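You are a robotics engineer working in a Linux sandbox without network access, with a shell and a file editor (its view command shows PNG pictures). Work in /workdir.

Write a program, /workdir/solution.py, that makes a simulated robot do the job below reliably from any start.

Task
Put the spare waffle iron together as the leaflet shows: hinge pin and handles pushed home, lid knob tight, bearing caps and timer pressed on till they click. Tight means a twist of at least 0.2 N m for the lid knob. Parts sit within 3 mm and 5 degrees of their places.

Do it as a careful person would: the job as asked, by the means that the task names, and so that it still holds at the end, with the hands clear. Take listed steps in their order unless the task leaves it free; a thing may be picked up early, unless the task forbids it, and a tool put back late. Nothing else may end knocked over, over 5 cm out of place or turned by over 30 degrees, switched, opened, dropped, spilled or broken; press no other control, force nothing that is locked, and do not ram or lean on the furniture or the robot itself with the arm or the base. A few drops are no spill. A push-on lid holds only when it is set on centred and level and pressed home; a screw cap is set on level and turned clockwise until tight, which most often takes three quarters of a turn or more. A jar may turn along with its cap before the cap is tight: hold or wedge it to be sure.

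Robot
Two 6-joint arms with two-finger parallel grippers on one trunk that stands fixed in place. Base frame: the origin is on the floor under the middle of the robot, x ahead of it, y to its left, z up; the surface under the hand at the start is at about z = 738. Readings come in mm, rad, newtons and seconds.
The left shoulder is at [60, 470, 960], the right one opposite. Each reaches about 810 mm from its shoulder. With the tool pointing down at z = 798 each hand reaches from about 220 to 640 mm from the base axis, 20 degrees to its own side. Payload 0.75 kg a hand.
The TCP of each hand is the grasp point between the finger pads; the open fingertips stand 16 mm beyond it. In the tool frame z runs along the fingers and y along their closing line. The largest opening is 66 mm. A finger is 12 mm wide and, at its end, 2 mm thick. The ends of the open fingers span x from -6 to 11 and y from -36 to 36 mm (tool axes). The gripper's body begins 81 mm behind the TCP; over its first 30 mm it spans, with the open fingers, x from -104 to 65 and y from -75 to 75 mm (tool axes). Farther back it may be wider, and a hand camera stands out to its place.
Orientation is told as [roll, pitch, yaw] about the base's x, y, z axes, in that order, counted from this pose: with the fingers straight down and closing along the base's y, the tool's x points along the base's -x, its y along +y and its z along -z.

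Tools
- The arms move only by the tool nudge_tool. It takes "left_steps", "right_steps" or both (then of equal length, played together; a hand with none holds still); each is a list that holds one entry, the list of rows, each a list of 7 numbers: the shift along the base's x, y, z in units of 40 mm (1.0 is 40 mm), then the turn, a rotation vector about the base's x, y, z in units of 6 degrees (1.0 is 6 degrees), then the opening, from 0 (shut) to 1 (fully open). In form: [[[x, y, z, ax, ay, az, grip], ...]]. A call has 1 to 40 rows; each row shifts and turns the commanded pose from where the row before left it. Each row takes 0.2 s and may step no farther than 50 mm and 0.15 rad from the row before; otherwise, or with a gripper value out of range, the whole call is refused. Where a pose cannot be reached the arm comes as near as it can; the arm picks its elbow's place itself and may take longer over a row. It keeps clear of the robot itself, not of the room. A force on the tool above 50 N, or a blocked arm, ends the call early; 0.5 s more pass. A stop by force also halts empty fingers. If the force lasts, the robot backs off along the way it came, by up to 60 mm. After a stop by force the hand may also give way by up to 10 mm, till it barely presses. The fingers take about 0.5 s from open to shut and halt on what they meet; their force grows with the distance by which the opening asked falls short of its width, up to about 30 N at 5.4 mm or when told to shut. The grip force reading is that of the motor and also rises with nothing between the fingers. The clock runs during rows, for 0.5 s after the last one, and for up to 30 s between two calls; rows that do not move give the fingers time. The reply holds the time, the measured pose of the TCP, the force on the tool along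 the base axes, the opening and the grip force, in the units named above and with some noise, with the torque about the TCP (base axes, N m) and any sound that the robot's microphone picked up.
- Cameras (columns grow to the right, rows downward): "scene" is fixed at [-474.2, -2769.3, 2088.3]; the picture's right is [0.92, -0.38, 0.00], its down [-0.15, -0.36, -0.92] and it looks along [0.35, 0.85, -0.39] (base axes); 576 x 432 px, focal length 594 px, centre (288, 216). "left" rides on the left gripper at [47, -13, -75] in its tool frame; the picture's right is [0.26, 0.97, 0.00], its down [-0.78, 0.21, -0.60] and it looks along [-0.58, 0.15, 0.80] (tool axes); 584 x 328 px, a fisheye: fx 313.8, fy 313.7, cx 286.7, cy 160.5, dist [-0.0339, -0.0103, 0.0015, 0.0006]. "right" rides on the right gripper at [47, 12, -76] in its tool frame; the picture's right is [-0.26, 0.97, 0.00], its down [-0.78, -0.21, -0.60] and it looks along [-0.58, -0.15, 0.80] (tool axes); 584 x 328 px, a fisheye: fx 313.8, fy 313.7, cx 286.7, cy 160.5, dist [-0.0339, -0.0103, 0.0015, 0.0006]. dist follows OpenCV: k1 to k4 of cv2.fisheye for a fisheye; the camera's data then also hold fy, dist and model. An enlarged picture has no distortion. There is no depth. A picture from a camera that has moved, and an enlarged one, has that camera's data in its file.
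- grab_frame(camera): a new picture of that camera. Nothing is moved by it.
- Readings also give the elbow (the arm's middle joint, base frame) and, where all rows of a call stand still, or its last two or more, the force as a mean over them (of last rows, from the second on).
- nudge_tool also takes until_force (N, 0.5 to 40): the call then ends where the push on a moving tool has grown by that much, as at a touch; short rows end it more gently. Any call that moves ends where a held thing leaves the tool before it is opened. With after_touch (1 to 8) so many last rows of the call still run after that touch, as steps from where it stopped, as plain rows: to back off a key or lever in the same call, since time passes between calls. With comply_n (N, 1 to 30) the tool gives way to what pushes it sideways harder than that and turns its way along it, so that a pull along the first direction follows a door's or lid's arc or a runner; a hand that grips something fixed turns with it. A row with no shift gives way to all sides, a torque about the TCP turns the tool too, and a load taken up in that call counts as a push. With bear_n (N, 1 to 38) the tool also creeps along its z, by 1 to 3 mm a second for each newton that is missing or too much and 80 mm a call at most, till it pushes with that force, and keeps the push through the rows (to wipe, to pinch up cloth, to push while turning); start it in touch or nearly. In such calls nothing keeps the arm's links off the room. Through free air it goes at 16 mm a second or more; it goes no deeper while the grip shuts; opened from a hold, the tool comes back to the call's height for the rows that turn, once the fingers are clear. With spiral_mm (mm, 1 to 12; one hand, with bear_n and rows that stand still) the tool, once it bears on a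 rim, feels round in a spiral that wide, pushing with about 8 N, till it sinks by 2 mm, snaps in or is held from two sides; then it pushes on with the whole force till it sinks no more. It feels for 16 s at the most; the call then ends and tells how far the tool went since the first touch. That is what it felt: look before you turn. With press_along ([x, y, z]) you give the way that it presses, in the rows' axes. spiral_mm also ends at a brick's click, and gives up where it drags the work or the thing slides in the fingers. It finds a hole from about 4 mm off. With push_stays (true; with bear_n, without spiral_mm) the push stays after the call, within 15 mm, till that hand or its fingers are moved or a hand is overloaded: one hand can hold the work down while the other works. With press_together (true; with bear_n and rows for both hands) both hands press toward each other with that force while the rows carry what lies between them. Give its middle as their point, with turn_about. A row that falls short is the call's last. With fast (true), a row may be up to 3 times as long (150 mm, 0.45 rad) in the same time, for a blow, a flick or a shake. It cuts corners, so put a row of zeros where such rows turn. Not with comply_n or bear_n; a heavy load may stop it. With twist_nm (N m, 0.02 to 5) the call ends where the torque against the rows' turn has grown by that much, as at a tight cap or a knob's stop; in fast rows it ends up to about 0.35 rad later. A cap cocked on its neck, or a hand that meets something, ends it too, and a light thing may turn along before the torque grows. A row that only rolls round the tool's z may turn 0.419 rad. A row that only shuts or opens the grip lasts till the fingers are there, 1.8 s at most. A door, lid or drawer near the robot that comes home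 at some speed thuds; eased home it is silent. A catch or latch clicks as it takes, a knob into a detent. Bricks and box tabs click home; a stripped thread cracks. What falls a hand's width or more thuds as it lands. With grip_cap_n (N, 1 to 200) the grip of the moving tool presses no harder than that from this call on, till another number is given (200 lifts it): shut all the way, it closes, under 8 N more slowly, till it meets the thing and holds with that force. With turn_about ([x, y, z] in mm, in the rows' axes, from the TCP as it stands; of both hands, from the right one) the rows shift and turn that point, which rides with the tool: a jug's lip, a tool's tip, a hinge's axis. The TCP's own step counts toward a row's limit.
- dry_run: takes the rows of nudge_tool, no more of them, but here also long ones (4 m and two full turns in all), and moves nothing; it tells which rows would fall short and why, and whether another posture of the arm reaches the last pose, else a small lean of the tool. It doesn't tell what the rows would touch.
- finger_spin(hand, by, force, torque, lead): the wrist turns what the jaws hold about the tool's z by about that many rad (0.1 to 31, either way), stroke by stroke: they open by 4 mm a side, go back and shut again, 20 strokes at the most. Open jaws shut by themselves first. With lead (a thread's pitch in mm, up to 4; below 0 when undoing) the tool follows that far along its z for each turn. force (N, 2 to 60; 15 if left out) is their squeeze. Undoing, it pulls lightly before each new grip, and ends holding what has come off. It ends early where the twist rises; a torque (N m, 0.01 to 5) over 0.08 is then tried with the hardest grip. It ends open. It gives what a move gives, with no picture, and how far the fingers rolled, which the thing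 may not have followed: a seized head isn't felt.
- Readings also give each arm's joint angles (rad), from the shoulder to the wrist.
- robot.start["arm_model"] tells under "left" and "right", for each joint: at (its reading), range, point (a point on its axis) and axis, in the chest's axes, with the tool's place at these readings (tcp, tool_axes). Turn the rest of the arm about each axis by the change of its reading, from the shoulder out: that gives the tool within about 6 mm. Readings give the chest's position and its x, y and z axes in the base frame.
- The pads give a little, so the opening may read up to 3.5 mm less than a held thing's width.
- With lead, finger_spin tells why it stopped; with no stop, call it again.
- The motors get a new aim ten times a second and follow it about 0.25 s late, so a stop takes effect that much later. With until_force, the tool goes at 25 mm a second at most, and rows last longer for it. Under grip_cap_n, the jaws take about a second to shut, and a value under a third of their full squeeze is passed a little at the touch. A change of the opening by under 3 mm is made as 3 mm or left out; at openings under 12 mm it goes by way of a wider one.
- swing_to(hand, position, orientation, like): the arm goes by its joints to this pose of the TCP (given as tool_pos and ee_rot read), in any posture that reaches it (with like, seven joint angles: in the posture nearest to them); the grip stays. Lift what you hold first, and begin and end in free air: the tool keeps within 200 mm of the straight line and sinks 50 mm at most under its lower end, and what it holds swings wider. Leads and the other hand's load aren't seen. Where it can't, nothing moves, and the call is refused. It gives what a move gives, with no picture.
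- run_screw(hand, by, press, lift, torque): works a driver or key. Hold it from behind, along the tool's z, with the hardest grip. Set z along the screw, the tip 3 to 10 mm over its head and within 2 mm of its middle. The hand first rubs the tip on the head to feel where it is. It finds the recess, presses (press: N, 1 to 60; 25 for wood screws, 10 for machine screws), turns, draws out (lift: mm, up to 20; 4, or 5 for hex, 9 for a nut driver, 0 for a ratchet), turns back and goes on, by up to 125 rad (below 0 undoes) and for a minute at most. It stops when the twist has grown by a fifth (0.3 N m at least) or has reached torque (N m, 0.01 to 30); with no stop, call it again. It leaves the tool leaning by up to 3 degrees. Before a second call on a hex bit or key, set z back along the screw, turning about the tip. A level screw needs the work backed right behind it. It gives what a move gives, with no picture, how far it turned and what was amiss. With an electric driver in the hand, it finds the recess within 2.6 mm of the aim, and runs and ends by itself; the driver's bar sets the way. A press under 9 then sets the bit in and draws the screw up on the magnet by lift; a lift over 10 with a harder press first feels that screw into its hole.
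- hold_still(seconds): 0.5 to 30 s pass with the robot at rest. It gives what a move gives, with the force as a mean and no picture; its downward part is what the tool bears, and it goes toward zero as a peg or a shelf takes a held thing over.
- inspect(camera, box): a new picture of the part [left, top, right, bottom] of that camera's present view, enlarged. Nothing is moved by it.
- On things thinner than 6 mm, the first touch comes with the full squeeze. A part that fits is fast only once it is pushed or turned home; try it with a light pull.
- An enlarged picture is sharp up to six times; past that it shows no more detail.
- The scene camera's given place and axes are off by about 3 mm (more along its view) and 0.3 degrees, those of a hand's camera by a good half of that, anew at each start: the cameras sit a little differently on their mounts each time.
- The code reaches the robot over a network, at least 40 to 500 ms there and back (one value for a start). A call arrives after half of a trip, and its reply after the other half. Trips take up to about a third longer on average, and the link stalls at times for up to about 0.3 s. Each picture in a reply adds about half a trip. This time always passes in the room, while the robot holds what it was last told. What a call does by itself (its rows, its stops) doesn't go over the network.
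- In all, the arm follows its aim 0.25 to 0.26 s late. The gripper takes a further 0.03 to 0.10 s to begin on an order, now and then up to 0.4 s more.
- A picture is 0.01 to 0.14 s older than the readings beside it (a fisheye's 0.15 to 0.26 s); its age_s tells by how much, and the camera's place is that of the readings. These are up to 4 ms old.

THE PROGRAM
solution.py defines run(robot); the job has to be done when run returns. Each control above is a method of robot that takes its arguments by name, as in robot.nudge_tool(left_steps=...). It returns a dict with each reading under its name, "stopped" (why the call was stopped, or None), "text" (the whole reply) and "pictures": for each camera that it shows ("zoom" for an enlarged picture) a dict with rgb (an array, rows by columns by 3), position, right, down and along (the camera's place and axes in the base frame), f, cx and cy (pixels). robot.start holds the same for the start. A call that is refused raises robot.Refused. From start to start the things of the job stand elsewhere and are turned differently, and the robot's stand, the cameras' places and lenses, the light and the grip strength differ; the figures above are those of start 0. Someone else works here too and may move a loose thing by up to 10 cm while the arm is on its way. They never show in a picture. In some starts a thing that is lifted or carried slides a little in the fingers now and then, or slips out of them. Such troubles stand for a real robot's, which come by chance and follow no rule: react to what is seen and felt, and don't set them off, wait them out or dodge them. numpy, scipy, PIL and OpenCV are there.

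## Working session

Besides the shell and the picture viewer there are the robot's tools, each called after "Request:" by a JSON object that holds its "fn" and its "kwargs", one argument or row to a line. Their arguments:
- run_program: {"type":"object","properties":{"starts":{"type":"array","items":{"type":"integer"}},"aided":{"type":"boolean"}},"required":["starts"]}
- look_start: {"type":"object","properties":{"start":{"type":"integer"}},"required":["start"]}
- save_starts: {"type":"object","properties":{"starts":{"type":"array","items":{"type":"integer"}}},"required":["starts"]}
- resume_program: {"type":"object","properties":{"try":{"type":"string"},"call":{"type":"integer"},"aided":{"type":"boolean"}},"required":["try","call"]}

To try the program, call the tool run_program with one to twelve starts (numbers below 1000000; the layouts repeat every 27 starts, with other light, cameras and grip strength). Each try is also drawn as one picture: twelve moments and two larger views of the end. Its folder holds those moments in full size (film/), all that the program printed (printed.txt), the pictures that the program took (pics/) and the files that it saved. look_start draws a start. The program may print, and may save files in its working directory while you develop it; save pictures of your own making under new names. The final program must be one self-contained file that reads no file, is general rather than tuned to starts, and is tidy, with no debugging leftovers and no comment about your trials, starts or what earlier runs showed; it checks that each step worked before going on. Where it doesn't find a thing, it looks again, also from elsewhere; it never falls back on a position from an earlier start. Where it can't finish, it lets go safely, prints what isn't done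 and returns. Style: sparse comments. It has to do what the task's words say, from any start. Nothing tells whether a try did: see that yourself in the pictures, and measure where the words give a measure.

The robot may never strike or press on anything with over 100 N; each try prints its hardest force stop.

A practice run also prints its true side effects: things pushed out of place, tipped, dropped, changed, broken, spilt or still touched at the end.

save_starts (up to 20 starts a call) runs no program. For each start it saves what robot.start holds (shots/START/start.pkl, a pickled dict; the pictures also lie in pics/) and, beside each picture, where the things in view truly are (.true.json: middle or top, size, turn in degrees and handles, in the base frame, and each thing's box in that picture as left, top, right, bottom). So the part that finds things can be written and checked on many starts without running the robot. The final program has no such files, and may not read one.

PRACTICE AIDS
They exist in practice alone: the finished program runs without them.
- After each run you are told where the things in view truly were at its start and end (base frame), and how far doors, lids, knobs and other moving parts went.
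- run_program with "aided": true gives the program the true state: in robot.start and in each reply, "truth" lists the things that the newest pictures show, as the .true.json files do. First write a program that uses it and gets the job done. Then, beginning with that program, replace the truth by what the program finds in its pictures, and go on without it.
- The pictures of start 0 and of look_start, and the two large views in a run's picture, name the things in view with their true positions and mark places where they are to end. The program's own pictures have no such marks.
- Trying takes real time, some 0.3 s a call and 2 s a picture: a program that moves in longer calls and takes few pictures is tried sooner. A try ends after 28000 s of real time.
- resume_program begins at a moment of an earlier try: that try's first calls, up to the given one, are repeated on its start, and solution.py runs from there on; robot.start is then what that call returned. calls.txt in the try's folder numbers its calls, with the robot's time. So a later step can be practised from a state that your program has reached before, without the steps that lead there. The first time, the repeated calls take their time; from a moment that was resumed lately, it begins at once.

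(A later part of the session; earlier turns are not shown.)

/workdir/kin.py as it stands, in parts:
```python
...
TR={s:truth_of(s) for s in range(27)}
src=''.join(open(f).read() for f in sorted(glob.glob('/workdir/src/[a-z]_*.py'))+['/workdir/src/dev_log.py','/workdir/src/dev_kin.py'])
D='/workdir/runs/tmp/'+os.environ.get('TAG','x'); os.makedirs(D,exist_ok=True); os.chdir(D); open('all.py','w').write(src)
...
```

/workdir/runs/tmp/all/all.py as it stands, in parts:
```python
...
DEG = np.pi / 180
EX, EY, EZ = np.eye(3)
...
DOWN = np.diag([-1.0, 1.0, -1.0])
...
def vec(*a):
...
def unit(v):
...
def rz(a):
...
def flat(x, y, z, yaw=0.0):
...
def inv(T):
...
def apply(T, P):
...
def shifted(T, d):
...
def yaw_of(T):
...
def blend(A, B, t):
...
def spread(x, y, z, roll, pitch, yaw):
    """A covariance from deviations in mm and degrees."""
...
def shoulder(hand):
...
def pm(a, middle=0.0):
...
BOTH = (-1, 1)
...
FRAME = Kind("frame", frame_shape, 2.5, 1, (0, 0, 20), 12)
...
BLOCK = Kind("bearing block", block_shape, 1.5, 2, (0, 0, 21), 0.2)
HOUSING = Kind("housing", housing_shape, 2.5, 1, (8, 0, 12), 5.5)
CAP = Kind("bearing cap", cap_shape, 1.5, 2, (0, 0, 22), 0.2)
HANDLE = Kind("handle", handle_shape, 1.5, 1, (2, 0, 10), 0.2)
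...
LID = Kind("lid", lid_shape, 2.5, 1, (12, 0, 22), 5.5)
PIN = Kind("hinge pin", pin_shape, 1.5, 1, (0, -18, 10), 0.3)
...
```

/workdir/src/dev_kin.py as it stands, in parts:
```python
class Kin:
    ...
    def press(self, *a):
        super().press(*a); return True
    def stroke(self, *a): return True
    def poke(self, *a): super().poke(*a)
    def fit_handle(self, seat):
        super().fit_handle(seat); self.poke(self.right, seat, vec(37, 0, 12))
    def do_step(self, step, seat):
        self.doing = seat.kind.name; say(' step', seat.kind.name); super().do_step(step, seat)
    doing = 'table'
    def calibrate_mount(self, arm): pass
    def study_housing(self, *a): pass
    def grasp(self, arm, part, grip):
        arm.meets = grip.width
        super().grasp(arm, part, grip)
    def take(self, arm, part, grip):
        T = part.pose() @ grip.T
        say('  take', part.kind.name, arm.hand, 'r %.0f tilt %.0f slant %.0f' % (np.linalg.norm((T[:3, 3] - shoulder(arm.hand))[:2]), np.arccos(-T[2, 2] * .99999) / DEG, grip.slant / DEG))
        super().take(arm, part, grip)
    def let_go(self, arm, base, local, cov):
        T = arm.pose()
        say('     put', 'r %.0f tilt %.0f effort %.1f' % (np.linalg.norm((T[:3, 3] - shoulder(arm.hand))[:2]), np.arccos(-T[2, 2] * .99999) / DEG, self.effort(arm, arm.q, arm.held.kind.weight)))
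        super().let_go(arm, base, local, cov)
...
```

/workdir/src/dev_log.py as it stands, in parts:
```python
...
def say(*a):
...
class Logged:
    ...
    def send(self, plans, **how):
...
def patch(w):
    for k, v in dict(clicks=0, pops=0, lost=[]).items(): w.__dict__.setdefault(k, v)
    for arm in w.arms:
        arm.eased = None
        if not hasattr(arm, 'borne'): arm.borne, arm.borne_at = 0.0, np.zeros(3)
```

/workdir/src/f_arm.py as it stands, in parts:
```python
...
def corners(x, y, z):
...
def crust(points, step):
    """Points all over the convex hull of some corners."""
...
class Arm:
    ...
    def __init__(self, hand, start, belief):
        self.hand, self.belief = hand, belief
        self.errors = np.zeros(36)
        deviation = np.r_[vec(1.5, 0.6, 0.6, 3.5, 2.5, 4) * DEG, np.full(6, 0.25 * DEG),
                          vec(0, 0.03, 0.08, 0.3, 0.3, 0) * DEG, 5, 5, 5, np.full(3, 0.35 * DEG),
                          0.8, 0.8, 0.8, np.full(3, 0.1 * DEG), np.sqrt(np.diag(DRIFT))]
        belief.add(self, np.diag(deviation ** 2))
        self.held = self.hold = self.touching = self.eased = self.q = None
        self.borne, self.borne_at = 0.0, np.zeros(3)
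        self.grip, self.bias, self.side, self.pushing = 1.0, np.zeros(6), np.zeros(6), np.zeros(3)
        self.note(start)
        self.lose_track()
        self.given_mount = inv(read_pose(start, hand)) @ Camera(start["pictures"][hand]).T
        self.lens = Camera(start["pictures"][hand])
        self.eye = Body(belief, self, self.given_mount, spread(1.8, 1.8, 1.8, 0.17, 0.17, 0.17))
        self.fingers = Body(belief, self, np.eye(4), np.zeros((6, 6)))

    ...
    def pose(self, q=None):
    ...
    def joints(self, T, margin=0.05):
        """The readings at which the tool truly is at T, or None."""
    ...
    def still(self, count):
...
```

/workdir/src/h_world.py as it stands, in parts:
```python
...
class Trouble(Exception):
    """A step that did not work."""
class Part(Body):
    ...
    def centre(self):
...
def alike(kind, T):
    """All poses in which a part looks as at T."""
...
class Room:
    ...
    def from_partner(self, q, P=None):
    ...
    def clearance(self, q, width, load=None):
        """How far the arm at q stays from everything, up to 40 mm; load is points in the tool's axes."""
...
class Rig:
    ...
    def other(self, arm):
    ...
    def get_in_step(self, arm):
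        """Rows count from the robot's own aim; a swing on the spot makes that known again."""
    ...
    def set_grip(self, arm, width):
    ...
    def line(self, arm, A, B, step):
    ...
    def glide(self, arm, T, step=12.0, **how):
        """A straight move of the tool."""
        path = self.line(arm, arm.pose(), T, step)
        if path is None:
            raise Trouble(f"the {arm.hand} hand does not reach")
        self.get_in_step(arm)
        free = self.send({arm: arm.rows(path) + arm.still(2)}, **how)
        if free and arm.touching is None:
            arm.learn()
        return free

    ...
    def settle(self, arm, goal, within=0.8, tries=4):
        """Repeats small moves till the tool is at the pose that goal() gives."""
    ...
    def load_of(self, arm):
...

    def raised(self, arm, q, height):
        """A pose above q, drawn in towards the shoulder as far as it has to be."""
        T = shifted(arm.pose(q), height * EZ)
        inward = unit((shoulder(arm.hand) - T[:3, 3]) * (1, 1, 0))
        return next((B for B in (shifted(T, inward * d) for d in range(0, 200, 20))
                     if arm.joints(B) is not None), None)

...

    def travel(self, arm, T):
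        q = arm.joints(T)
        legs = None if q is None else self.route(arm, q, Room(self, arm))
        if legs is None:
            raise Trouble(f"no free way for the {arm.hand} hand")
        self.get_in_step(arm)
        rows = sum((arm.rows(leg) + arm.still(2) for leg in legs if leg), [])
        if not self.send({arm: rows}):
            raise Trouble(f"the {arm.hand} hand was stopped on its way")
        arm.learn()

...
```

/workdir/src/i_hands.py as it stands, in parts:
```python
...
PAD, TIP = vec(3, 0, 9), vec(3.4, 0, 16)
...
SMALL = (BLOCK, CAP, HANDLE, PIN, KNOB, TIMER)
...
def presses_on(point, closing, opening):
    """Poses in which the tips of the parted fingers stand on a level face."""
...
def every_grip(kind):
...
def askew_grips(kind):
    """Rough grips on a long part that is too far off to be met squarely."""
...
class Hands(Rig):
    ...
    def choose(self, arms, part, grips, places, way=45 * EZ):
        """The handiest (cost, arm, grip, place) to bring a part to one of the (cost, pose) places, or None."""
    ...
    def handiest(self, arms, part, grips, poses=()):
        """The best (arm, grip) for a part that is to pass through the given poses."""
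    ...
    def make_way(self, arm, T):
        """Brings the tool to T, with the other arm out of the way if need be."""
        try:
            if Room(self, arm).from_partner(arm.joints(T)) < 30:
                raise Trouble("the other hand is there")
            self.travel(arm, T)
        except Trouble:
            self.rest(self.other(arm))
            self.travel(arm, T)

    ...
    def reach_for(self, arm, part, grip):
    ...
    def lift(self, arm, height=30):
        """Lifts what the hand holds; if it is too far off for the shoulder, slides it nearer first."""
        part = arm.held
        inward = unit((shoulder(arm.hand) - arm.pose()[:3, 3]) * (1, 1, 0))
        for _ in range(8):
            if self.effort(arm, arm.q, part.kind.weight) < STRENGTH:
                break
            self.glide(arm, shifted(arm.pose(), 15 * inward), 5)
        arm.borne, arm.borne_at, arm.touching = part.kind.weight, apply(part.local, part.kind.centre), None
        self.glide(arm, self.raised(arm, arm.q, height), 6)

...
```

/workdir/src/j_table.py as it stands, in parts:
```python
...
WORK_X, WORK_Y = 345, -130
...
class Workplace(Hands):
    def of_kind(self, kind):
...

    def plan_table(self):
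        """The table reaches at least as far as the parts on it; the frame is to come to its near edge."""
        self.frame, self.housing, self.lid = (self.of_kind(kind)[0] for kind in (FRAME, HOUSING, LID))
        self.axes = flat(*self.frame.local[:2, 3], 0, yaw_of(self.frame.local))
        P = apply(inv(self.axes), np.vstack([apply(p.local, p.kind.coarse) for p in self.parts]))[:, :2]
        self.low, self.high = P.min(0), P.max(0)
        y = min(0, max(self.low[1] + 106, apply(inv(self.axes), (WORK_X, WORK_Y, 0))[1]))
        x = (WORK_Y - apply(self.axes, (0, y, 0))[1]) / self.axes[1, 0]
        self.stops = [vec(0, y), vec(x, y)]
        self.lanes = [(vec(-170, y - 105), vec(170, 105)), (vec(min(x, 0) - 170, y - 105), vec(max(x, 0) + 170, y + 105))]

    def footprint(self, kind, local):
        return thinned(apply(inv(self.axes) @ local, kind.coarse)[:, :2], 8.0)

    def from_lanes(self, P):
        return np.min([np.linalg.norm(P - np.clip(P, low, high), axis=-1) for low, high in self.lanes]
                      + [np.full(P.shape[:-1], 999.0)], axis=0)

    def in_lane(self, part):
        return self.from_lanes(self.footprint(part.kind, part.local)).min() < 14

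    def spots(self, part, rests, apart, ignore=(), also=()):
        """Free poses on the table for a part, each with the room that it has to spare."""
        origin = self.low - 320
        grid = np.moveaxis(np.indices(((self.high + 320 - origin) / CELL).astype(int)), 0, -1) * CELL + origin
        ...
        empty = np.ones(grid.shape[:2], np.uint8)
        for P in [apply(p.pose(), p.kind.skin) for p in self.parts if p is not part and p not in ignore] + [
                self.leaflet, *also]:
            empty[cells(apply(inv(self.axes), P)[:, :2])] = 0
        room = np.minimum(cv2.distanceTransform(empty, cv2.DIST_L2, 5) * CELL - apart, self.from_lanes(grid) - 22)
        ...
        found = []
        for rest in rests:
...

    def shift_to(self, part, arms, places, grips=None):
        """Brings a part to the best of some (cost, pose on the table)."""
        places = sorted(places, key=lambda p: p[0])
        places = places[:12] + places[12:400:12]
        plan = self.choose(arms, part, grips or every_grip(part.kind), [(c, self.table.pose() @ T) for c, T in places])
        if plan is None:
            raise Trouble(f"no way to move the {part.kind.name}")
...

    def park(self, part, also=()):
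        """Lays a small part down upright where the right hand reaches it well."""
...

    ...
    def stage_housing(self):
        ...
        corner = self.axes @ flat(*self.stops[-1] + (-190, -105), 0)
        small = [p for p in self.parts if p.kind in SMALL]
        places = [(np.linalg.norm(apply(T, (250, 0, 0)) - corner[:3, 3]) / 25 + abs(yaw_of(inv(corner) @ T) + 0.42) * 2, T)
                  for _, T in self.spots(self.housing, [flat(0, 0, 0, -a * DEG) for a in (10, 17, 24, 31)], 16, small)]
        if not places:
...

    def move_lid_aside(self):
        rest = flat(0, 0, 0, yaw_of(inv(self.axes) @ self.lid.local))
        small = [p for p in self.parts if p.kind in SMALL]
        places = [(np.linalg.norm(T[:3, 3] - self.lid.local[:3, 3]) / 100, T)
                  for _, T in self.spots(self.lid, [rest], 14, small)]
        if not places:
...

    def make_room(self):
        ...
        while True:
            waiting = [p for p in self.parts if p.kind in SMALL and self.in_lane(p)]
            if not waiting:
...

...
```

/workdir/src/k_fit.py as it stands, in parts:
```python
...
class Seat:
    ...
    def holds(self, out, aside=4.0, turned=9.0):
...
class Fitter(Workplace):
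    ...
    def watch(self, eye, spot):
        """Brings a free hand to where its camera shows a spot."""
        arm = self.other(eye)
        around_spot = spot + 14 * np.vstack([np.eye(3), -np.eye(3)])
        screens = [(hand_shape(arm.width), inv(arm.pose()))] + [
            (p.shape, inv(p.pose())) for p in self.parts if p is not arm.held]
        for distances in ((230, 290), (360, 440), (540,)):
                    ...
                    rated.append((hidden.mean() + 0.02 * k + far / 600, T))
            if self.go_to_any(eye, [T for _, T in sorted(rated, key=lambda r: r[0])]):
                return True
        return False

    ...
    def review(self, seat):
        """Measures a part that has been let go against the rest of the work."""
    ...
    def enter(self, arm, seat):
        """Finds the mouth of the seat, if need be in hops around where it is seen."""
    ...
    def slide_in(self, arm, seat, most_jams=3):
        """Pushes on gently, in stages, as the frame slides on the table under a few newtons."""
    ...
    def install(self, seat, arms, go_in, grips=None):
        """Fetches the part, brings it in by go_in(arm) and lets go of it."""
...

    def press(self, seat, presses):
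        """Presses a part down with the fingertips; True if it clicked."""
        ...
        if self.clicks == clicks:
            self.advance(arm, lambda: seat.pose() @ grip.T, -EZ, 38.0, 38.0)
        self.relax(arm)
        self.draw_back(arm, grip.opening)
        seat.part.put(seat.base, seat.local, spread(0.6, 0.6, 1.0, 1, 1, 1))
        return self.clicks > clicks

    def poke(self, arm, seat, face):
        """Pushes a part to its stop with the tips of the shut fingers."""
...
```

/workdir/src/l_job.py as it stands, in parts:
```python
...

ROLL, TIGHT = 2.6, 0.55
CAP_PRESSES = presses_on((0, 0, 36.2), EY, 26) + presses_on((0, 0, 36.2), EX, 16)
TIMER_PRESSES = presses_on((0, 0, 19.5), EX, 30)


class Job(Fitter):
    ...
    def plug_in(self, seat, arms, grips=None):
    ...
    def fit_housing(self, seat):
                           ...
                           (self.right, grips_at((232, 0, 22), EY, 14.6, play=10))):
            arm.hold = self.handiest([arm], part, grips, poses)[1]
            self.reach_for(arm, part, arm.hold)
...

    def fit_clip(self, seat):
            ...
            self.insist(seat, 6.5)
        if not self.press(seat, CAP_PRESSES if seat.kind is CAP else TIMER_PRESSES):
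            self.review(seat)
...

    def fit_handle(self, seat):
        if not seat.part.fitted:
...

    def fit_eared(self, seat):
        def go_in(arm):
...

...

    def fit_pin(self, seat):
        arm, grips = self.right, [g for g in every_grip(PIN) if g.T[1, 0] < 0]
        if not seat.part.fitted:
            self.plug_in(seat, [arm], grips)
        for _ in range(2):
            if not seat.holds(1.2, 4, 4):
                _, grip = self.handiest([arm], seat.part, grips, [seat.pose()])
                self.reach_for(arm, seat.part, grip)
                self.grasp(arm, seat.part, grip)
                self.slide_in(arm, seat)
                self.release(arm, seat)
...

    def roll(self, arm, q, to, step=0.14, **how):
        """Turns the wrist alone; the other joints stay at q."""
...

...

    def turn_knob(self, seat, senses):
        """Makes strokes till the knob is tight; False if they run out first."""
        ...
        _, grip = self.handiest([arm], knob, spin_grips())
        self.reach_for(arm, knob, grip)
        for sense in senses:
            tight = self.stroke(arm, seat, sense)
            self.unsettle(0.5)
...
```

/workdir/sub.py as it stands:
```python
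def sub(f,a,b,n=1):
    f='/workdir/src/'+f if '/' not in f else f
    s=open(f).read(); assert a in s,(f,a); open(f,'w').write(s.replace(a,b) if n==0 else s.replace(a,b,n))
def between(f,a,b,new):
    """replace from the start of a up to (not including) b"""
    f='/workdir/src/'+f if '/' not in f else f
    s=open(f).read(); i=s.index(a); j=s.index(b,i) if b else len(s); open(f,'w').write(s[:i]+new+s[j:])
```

View /workdir/tmp/a.png

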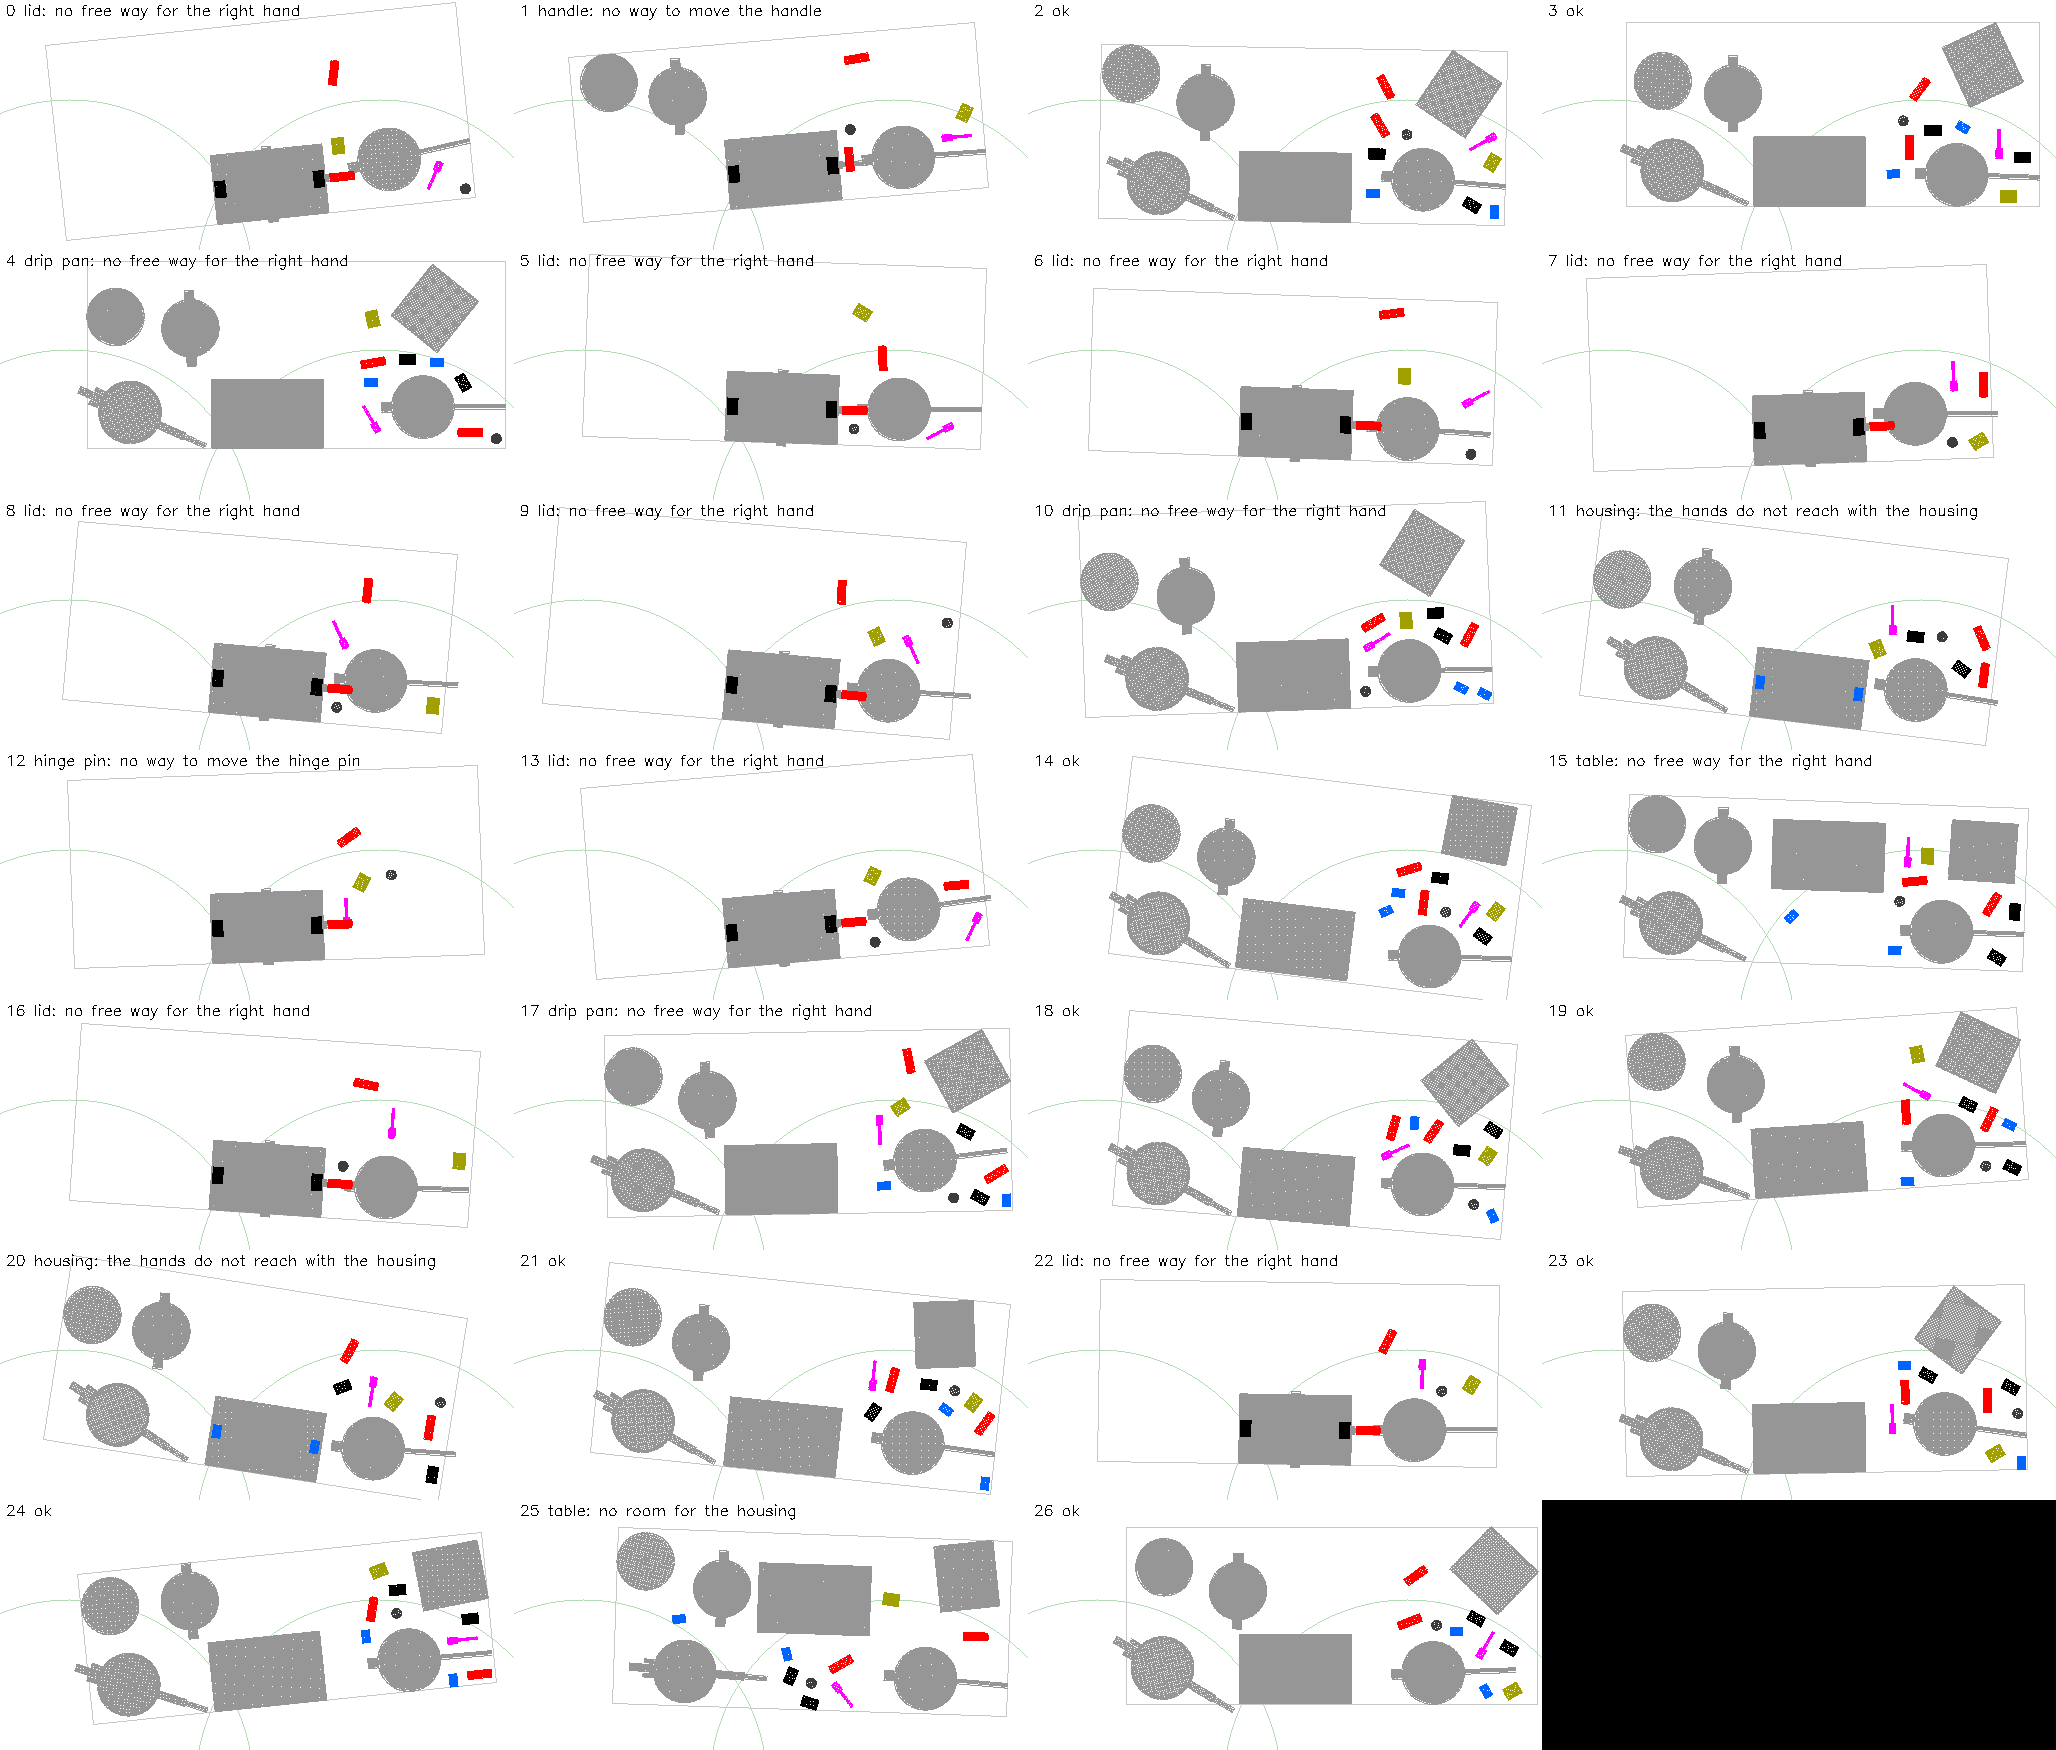

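```bash
cd /workdir && python - <<'EOF'
from sub import *
between('src/h_world.py','''    def raised(self, arm, q, height):''','''    def travel(''','''    def raised(self, arm, T, height):
        """A pose above T, drawn in towards the shoulder as far as it has to be."""
        inward = unit((shoulder(arm.hand) - T[:3, 3]) * (1, 1, 0))
        return next((B for B in (shifted(T, height * EZ + inward * d) for d in range(0, 200, 20))
                     if arm.joints(B) is not None), None)

    def climb(self, arm, q, aside, height, step):
        """Legs that lead from q a step aside and then straight up; None if they are out of reach."""
        legs, A = [], arm.pose(q)
        for shift, up in ((aside, min(height, 25) * any(aside)), (0 * aside, height)):
            if any(shift) or up:
                B = self.raised(arm, shifted(A, shift), up)
                legs.append(None if B is None else self.line(arm, A, B, step))
                if legs[-1] is None:
                    return None
                A = B
        return legs

    def route(self, arm, q, room):
        """Legs of a way to q: up, across by the joints and down, with a step aside where that is needed."""
        load, step = self.load_of(arm), 34.0 if arm.held is None else 24.0
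        width, dice, heights = max(arm.width, 66 * arm.grip), self.belief.dice, (0, 50, 110, 180, 260)
        ends = [(arm.pose(e)[:3, 3], min(room.clearance(e, width, load), 18) - 2) for e in (arm.q, q)]
        ways = [(0 * EZ, a, 0 * EZ, b) for a, b in sorted(((a, b) for a in heights for b in heights), key=sum)]
        ways += [(vec(*dice.randn(2), 0) * (50 + k / 2), dice.choice(heights), vec(*dice.randn(2), 0) * 70 * (k % 3 == 2),
                  dice.choice(heights)) for k in range(240)]
        best = -99, None
        for aside, up, beside, down in ways:
            rise, fall = self.climb(arm, arm.q, aside, up, 0.7 * step), self.climb(arm, q, beside, down, 0.7 * step)
            if rise is None or fall is None:
                continue
            a, fall = rise[-1][-1] if rise else arm.q, sum(fall, [q])[::-1]
            n = int(max(np.abs(fall[0] - a) * (650, 650, 500, 300, 300, 270)) / step) + 1
            legs = rise + [list(np.linspace(a, fall[0], n + 1)[1:]), fall[1:]]
            worst, path = 0, sum(legs, [])
            for p in path[2::4] + path[::4] + path[1::2]:
                need = min([18] + [c + 0.12 * np.linalg.norm(arm.pose(p)[:3, 3] - at) for at, c in ends])
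                worst = min(worst, room.clearance(p, width, load) - need)
                if worst < best[0]:
                    break
            if worst > best[0]:
                best = worst, legs
            if worst > -2 * any(aside) - 0.01:
                break
        return best[1] if best[0] > -7 else None

''')
sub('src/i_hands.py','self.raised(arm, arm.q, height)','self.raised(arm, arm.pose(), height)')
sub('src/i_hands.py','from_partner(arm.joints(T)) < 30','from_partner(arm.joints(T)) < 18')
between('src/l_job.py','''    def roll(self, arm, q, to''','''    def turn_knob(''','''    def roll(self, arm, q, start, end, step=0.14, **how):
        """Turns the wrist alone; the other joints stay at q."""
        self.get_in_step(arm)
        angles = np.linspace(start, end, int(abs(end - start) / step) + 2)[1:]
        return self.send({arm: arm.rows([np.r_[q[:5], a] for a in angles]) + arm.still(2)}, **how)

    def stroke(self, arm, seat, sense):
        """Grips the knob and turns it once as far as the wrist goes; True if it has become tight."""
        self.set_grip(arm, 44)
        self.roll(arm, arm.q, arm.q[5], -sense * ROLL)
        axis = lambda: apply(seat.pose(), (0, 0, 14)) + seat.aside()
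        self.settle(arm, lambda: pose(axis() + PAD[2] * EZ, rz(yaw_of(arm.pose() @ pose(R=DOWN))) @ DOWN), 0.7, 3)
        q = arm.q
        self.set_grip(arm, 0)
        if arm.width < 22:
            raise Trouble("the fingers missed the lid knob")
        if self.roll(arm, q, q[5], sense * ROLL, **({"twist_nm": 0.25} if sense > 0 else {})):
            return False
        twists = [0.0]
        for aim in np.arange(arm.q[5], min(arm.q[5] + 0.8, ROLL + 0.35), 3 * DEG):
            self.roll(arm, q, aim, aim + 3 * DEG, 0.03)
            twists.append(abs(self.reply[arm.hand + "_moment"][2]))
            if min(twists[-2:]) > TIGHT:
                break
        self.roll(arm, q, arm.q[5], arm.q[5])
        return np.mean(twists[-3:]) > TIGHT_AT_LEAST

''')
sub('src/l_job.py','ROLL, TIGHT = 2.6, 0.55','ROLL, TIGHT, TIGHT_AT_LEAST = 2.6, 0.5, 0.36')
sub('src/l_job.py','''        self.reach_for(arm, knob, grip)
''','''        self.reach_for(arm, knob, grip)
        self.watch(self.left, knob.centre())
''')
between('src/l_job.py','''    def fit_pin(self, seat):''','''    def roll(''','''    def fit_pin(self, seat):
        if not seat.part.fitted:
            self.plug_in(seat, [self.right], [g for g in every_grip(PIN) if g.T[1, 0] < 0])
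        self.push_home(seat, vec(0, -45, 10))
        for _ in range(2):
            if abs(seat.part.pose()[2, 0]) > 2.5 * DEG:
                self.press(seat, PIN_PRESSES, 2.0)
                self.review(seat)

''')
between('src/l_job.py','''    def fit_handle(self, seat):''','''    def fit_eared(''','''    def push_home(self, seat, face):
        for _ in range(2):
            if seat.out() > 1.0:
                self.poke(self.right, seat, face)
        if not seat.holds(1.8, 4, 45):
            raise Trouble(f"the {seat.kind.name} is not home")

    def fit_handle(self, seat):
        if not seat.part.fitted:
            go_in = lambda arm: self.enter(arm, seat) and (self.slide_in(arm, seat, 2) or seat.out() < 25)
            self.install(seat, [self.right], go_in, [g for g in every_grip(HANDLE) if g.T[0, 0] > 0])
        self.push_home(seat, vec(37, 0, 12))

''')
sub('src/l_job.py','''TIMER_PRESSES = presses_on((0, 0, 19.5), EX, 30)
''','''TIMER_PRESSES = presses_on((0, 0, 19.5), EX, 30)
PIN_PRESSES = presses_on((0, -28, 20), EX, 14)
''')
sub('src/l_job.py','else TIMER_PRESSES):','else TIMER_PRESSES, 38.0):')
sub('src/k_fit.py','def press(self, seat, presses):','def press(self, seat, presses, force):')
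sub('src/k_fit.py','-EZ, 38.0, 38.0)','-EZ, force, force)')
sub('src/k_fit.py','spread(0.6, 0.6, 1.0, 1, 1, 1))','spread(0.6, 0.6, 1.0, 2, 2, 1))')
sub('src/k_fit.py','''        arm = self.other(eye)
        around_spot''','''        arm = self.other(eye)
        if eye.watched is not None and np.linalg.norm(eye.watched - spot) < 30:
            return True
        around_spot''')
sub('src/k_fit.py','''key=lambda r: r[0])]):
                return True''','''key=lambda r: r[0])]):
                eye.watched = spot
                return True''')
sub('src/h_world.py','''        self.get_in_step(arm)
        rows = sum((arm.rows(leg)''','''        self.get_in_step(arm)
        arm.watched = None
        rows = sum((arm.rows(leg)''')
sub('src/f_arm.py','self.eased = self.q = None','self.eased = self.watched = self.q = None')
sub('src/dev_log.py','arm.eased = None','arm.eased = arm.watched = None')
sub('src/l_job.py','arm.hold = self.handiest([arm], part, grips, poses)[1]','arm.hold = self.handiest([arm], part, grips, poses + [blend(was, poses[0], 0.5), blend(*poses[:2], 0.5)])[1]')
# table
between('src/j_table.py','''    def plan_table(self):''','''    def footprint(''','''    def plan_table(self):
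        """The table reaches at least as far as the parts on it; the frame is to come to its near edge."""
        self.frame, self.housing, self.lid = (self.of_kind(kind)[0] for kind in (FRAME, HOUSING, LID))
        self.axes = flat(*self.frame.local[:2, 3], 0, yaw_of(self.frame.local))
        P = apply(inv(self.axes), np.vstack([apply(p.local, p.kind.coarse) for p in self.parts]))[:, :2]
        self.low, self.high = P.min(0), P.max(0)
        y = min(0, max(self.low[1] + 106, apply(inv(self.axes), (WORK_X, WORK_Y, 0))[1]))
        for work_y in WORK_Y - np.arange(0, 81, 20):
            x = (work_y - apply(self.axes, (0, y, 0))[1]) / self.axes[1, 0]
            self.stops = [vec(0, y), vec(x, y)]
            self.lanes = [(vec(-170, y - 105), vec(170, 105)),
                          (vec(min(x, 0) - 170, y - 105), vec(max(x, 0) + 170, y + 105))]
            if self.housing_places():
                break
        self.under_handles = apply(self.axes @ flat(x, y, 0), crust(corners((170, 262), pm(38), (0, 10)), 8.0))

''')
between('src/j_table.py','''    def in_lane(self, part):''','''    def spots(''','''    def covers(self, part, points):
        P = apply(part.pose(), part.kind.coarse)
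        return cKDTree(points[:, :2]).query(P[:, :2])[0].min() < 20

    def in_lane(self, part):
        return (self.from_lanes(self.footprint(part.kind, part.local)).min() < 14
                or part.kind in SMALL and part.kind is not BLOCK and self.covers(part, self.under_handles))

''')
sub('src/j_table.py','''        for P in [apply(p.pose(), p.kind.skin) for p in self.parts if p is not part and p not in ignore] + [
                self.leaflet, *also]:
''','''        taken = [apply(p.pose(), p.kind.skin) for p in self.parts if p is not part and p not in ignore]
        if part.kind in SMALL and part.kind is not BLOCK:
            taken.append(self.under_handles)
        for P in taken + [self.leaflet, *also]:
''')
between('src/j_table.py','''    def park(self, part, also=()):''','''    def move_lid_aside(''','''    def parking_places(self, part, also=()):
        """Upright poses for a small part where the hand that is to fit it reaches it well."""
        rests = [flat(0, 0, 0, a * DEG) for a in (range(0, 360, 30) if part.kind.turns else (0,))]
        at_left = lambda T: apply(inv(self.axes), T[:3, 3])[0] < self.stops[1][0] - 170
        either = part.kind in (BLOCK, CAP) and not any(
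            p.fitted or at_left(p.pose()) for p in self.of_kind(part.kind) if p is not part)
        places = []
        for spare, T in self.spots(part, rests, 24, also=also):
            out = (T[:3, 3] - shoulder("left" if either and at_left(T) else "right"))[:2]
            far = np.linalg.norm(out)
            across = abs(unit(out) @ T[:2, 0 if part.kind is PIN else 1]) if part.kind.turns else 0
            cost = max(0, far - 490) / 100 * (1 + across) + max(0, 290 - far) / 40 + max(spare / 40, (8 - spare) / 8)
            places += [(cost, B) for B in ([T] if part.kind.turns else alike(part.kind, T)[::4])]
        return places

    def park(self, part, also=()):
        self.shift_to(part, self.arms, self.parking_places(part, also), every_grip(part.kind) + askew_grips(part.kind))

    def loose_small(self):
        return [p for p in self.parts if p.kind in SMALL and p.parent is self.table]

    def clear_spot(self, part, local):
        wanted = apply(local, part.kind.skin)
        for p in self.loose_small():
            if self.covers(p, wanted):
                self.park(p, [wanted])

    def housing_places(self):
        """Both hands reach the housing if its long stem lies at the frame's front left corner."""
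        corner = self.axes @ flat(*self.stops[-1] + (-190, -105), 0)
        rests = [flat(0, 0, 0, -a * DEG) for a in (10, 17, 24, 31, 38)]
        return [(np.linalg.norm(apply(T, (250, 0, 0)) - corner[:3, 3]) / 25 + abs(yaw_of(inv(corner) @ T) + 0.42) * 2, T)
                for _, T in self.spots(self.housing, rests, 16, self.loose_small())]

    def stage_housing(self):
        places = self.housing_places()
        if not places:
            raise Trouble("no room for the housing")
        best = min(places, key=lambda p: p[0])
        self.clear_spot(self.housing, best[1])
        self.shift_to(self.housing, [self.left], [best])

''')
sub('src/j_table.py','''        small = [p for p in self.parts if p.kind in SMALL]
        places = [(np.linalg.norm(T[:3, 3] - self.lid.local[:3, 3]) / 100, T)
                  for _, T in self.spots(self.lid, [rest], 14, small)]''','''        places = [(np.linalg.norm(T[:3, 3] - self.lid.local[:3, 3]) / 100, T)
                  for _, T in self.spots(self.lid, [rest], 14, self.loose_small())]''')
sub('src/j_table.py','''[p for p in self.parts if p.kind in SMALL and self.in_lane(p)]''','''[p for p in self.loose_small() if self.in_lane(p)]''')
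between('src/j_table.py','''        places = sorted(places, key=lambda p: p[0])
        places = places[:12]''','''        plan = self.choose(''','''        places = sorted(places, key=lambda p: p[0])
        sides = [[p for p in places if k * (p[1][1, 3] - WORK_Y) > 0] for k in BOTH]
        places = [p for side in sides for p in side[:12] + side[12:400:12]]
''')
EOF
cat > kin2.sh <<'EOF'
#!/bin/bash
# kin2.sh "list A" "list B"
cd /workdir
OMP_NUM_THREADS=1 OPENBLAS_NUM_THREADS=1 TAG=a python kin.py "$1" a > tmp/kin_a.txt 2>&1 &
OMP_NUM_THREADS=1 OPENBLAS_NUM_THREADS=1 TAG=b python kin.py "$2" a > tmp/kin_b.txt 2>&1; wait
cat tmp/kin_a.txt tmp/kin_b.txt
python - <<'PY'
import re
for tag in 'ab':
    for b in open(f'/workdir/runs/tmp/{tag}/out.txt').read().split('START ')[1:]:
        if 'TROUBLE' in b: print(b.split()[0], ' '.join(re.findall(r', in (\w+)',b)), '|', b[:b.index('TROUBLE')].strip().split('\n')[-1][:80])
PY
EOF
chmod +x kin2.sh; ./kin2.sh "[0,1,4,6,9,10]" "[11,12,15,17,20,25]"
```

```text
0 15 ok calls 688 pics 214 cpu 61 [ 361.7 -137.1]
1 15 bearing block: no way to move the bearing block calls 223 pics 65 cpu 30 [ 405.12 -136.11]
4 15 ok calls 658 pics 208 cpu 43 [ 424.02 -130.  ]
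6 15 ok calls 652 pics 206 cpu 40 [ 395.08 -131.9 ]
9 15 ok calls 662 pics 210 cpu 47 [ 346.36 -130.  ]
10 15 ok calls 655 pics 206 cpu 56 [ 388.2  -124.16]
11 15 housing: the hands do not reach with the housing calls 293 pics 85 cpu 34 [ 349.28 -130.  ]
12 15 ok calls 640 pics 204 cpu 66 [ 384.06 -130.  ]
15 15 ok calls 667 pics 210 cpu 46 [ 376.83 -130.  ]
17 15 ok calls 668 pics 212 cpu 51 [ 377.03 -130.  ]
20 15 ok calls 679 pics 213 cpu 52 [ 346.55 -125.07]
25 15 ok calls 650 pics 207 cpu 53 [ 392.74 -130.  ]
1 assemble do_step do_step fit_block plug_in install fetch relay shift_to |  step bearing block
11 assemble do_step do_step fit_housing carry_together |  step housing
```

```bash
cd /workdir && python - <<'EOF'
from sub import *
sub('src/dev_kin.py','''    doing = 'table'
''','''    doing = 'table'
    def carry_together(self, goals, step):
        now = self.housing.pose()
        if step > 10:
            for T in [now, blend(now, goals[0], .5), goals[0], blend(*goals, .25), blend(*goals, .5), blend(*goals, .75), goals[1]]:
                say('   carry', *[(np.linalg.norm((T @ inv(now) @ a.pose())[:2, 3] - shoulder(a.hand)[:2]).round(), a.joints(T @ inv(now) @ a.pose(), -0.2)) for a in self.arms])
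        super().carry_together(goals, step)
''')
EOF
./kin2.sh "[1]" "[11]"; grep -h "carry\|take\|put\|step" runs/tmp/a/out.txt | tail -22;  grep -h "carry" runs/tmp/b/out.txt; python -c "
import cv2; im=cv2.imread('runs/tmp/a/a.png'); cv2.imwrite('tmp/a.png',im[:,:520])"
```

```text
1 15 bearing block: no way to move the bearing block calls 223 pics 65 cpu 29 [ 405.12 -136.11]
11 15 housing: the hands do not reach with the housing calls 293 pics 85 cpu 34 [ 349.28 -130.  ]
1 assemble do_step do_step fit_block plug_in install fetch relay shift_to |  step bearing block
11 assemble do_step do_step fit_housing carry_together carry_together |    carry (np.float64(573.0), array([ 0.97,  0.74,  0.83,  0.12,  1.44, -0.73])) 
  take hinge pin right r 463 tilt 0 slant 0
     put r 467 tilt 0 effort 8.1
  take bearing block right r 539 tilt 0 slant 0
     put r 340 tilt 0 effort 5.8
  take bearing cap right r 512 tilt 0 slant 0
     put r 521 tilt 0 effort 9.0
  take timer right r 514 tilt 0 slant 0
     put r 521 tilt 0 effort 9.0
  take bearing block left r 616 tilt 10 slant 0
     put r 429 tilt 10 effort 6.9
 step drip pan
  take drip pan right r 605 tilt 10 slant 0
     put r 416 tilt 10 effort 7.5
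 step bearing block
  take bearing block right r 337 tilt 10 slant 0
     put r 587 tilt 10 effort 9.7
 step bearing block
    self.do_step(step, seat)
  File "all.py", line 2716, in do_step
    self.doing = seat.kind.name; say(' step', seat.kind.name); super().do_step(step, seat)
  File "all.py", line 2569, in do_step
    step(seat)
   carry (np.float64(411.0), array([ 0.02,  0.49,  1.76,  0.18,  0.99, -2.2 ])) (np.float64(642.0), array([ 1.24,  0.92,  1.11, -0.18,  0.61, -2.81]))
   carry (np.float64(411.0), array([ 0.02,  0.37,  1.7 ,  0.16,  1.16, -2.17])) (np.float64(642.0), array([ 1.24,  0.81,  1.08, -0.16,  0.74, -2.84]))
   carry (np.float64(411.0), array([ 0.02,  0.28,  1.6 ,  0.15,  1.35, -2.14])) (np.float64(642.0), array([ 1.24,  0.75,  0.98, -0.13,  0.91, -2.87]))
   carry (np.float64(411.0), array([ 0.28,  0.24,  1.65,  0.18,  1.28, -1.78])) (np.float64(527.0), None)
   carry (np.float64(441.0), array([ 0.55,  0.3 ,  1.57,  0.18,  1.24, -1.41])) (np.float64(423.0), array([0.88, 0.05, 2.09, 0.35, 0.53, 2.52]))
   carry (np.float64(497.0), array([ 0.79,  0.45,  1.33,  0.15,  1.27, -1.05])) (np.float64(336.0), array([ 0.5 , -0.15,  2.33,  0.62,  0.7 ,  1.88]))
   carry (np.float64(573.0), array([ 0.97,  0.74,  0.83,  0.12,  1.44, -0.73])) (np.float64(280.0), array([ 0.01, -0.19,  2.37,  0.63,  0.99,  1.35]))
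    self.carry_together(poses[:2], 11)
  File "all.py", line 2723, in carry_together
    super().carry_together(goals, step)
  File "all.py", line 2338, in carry_together
```

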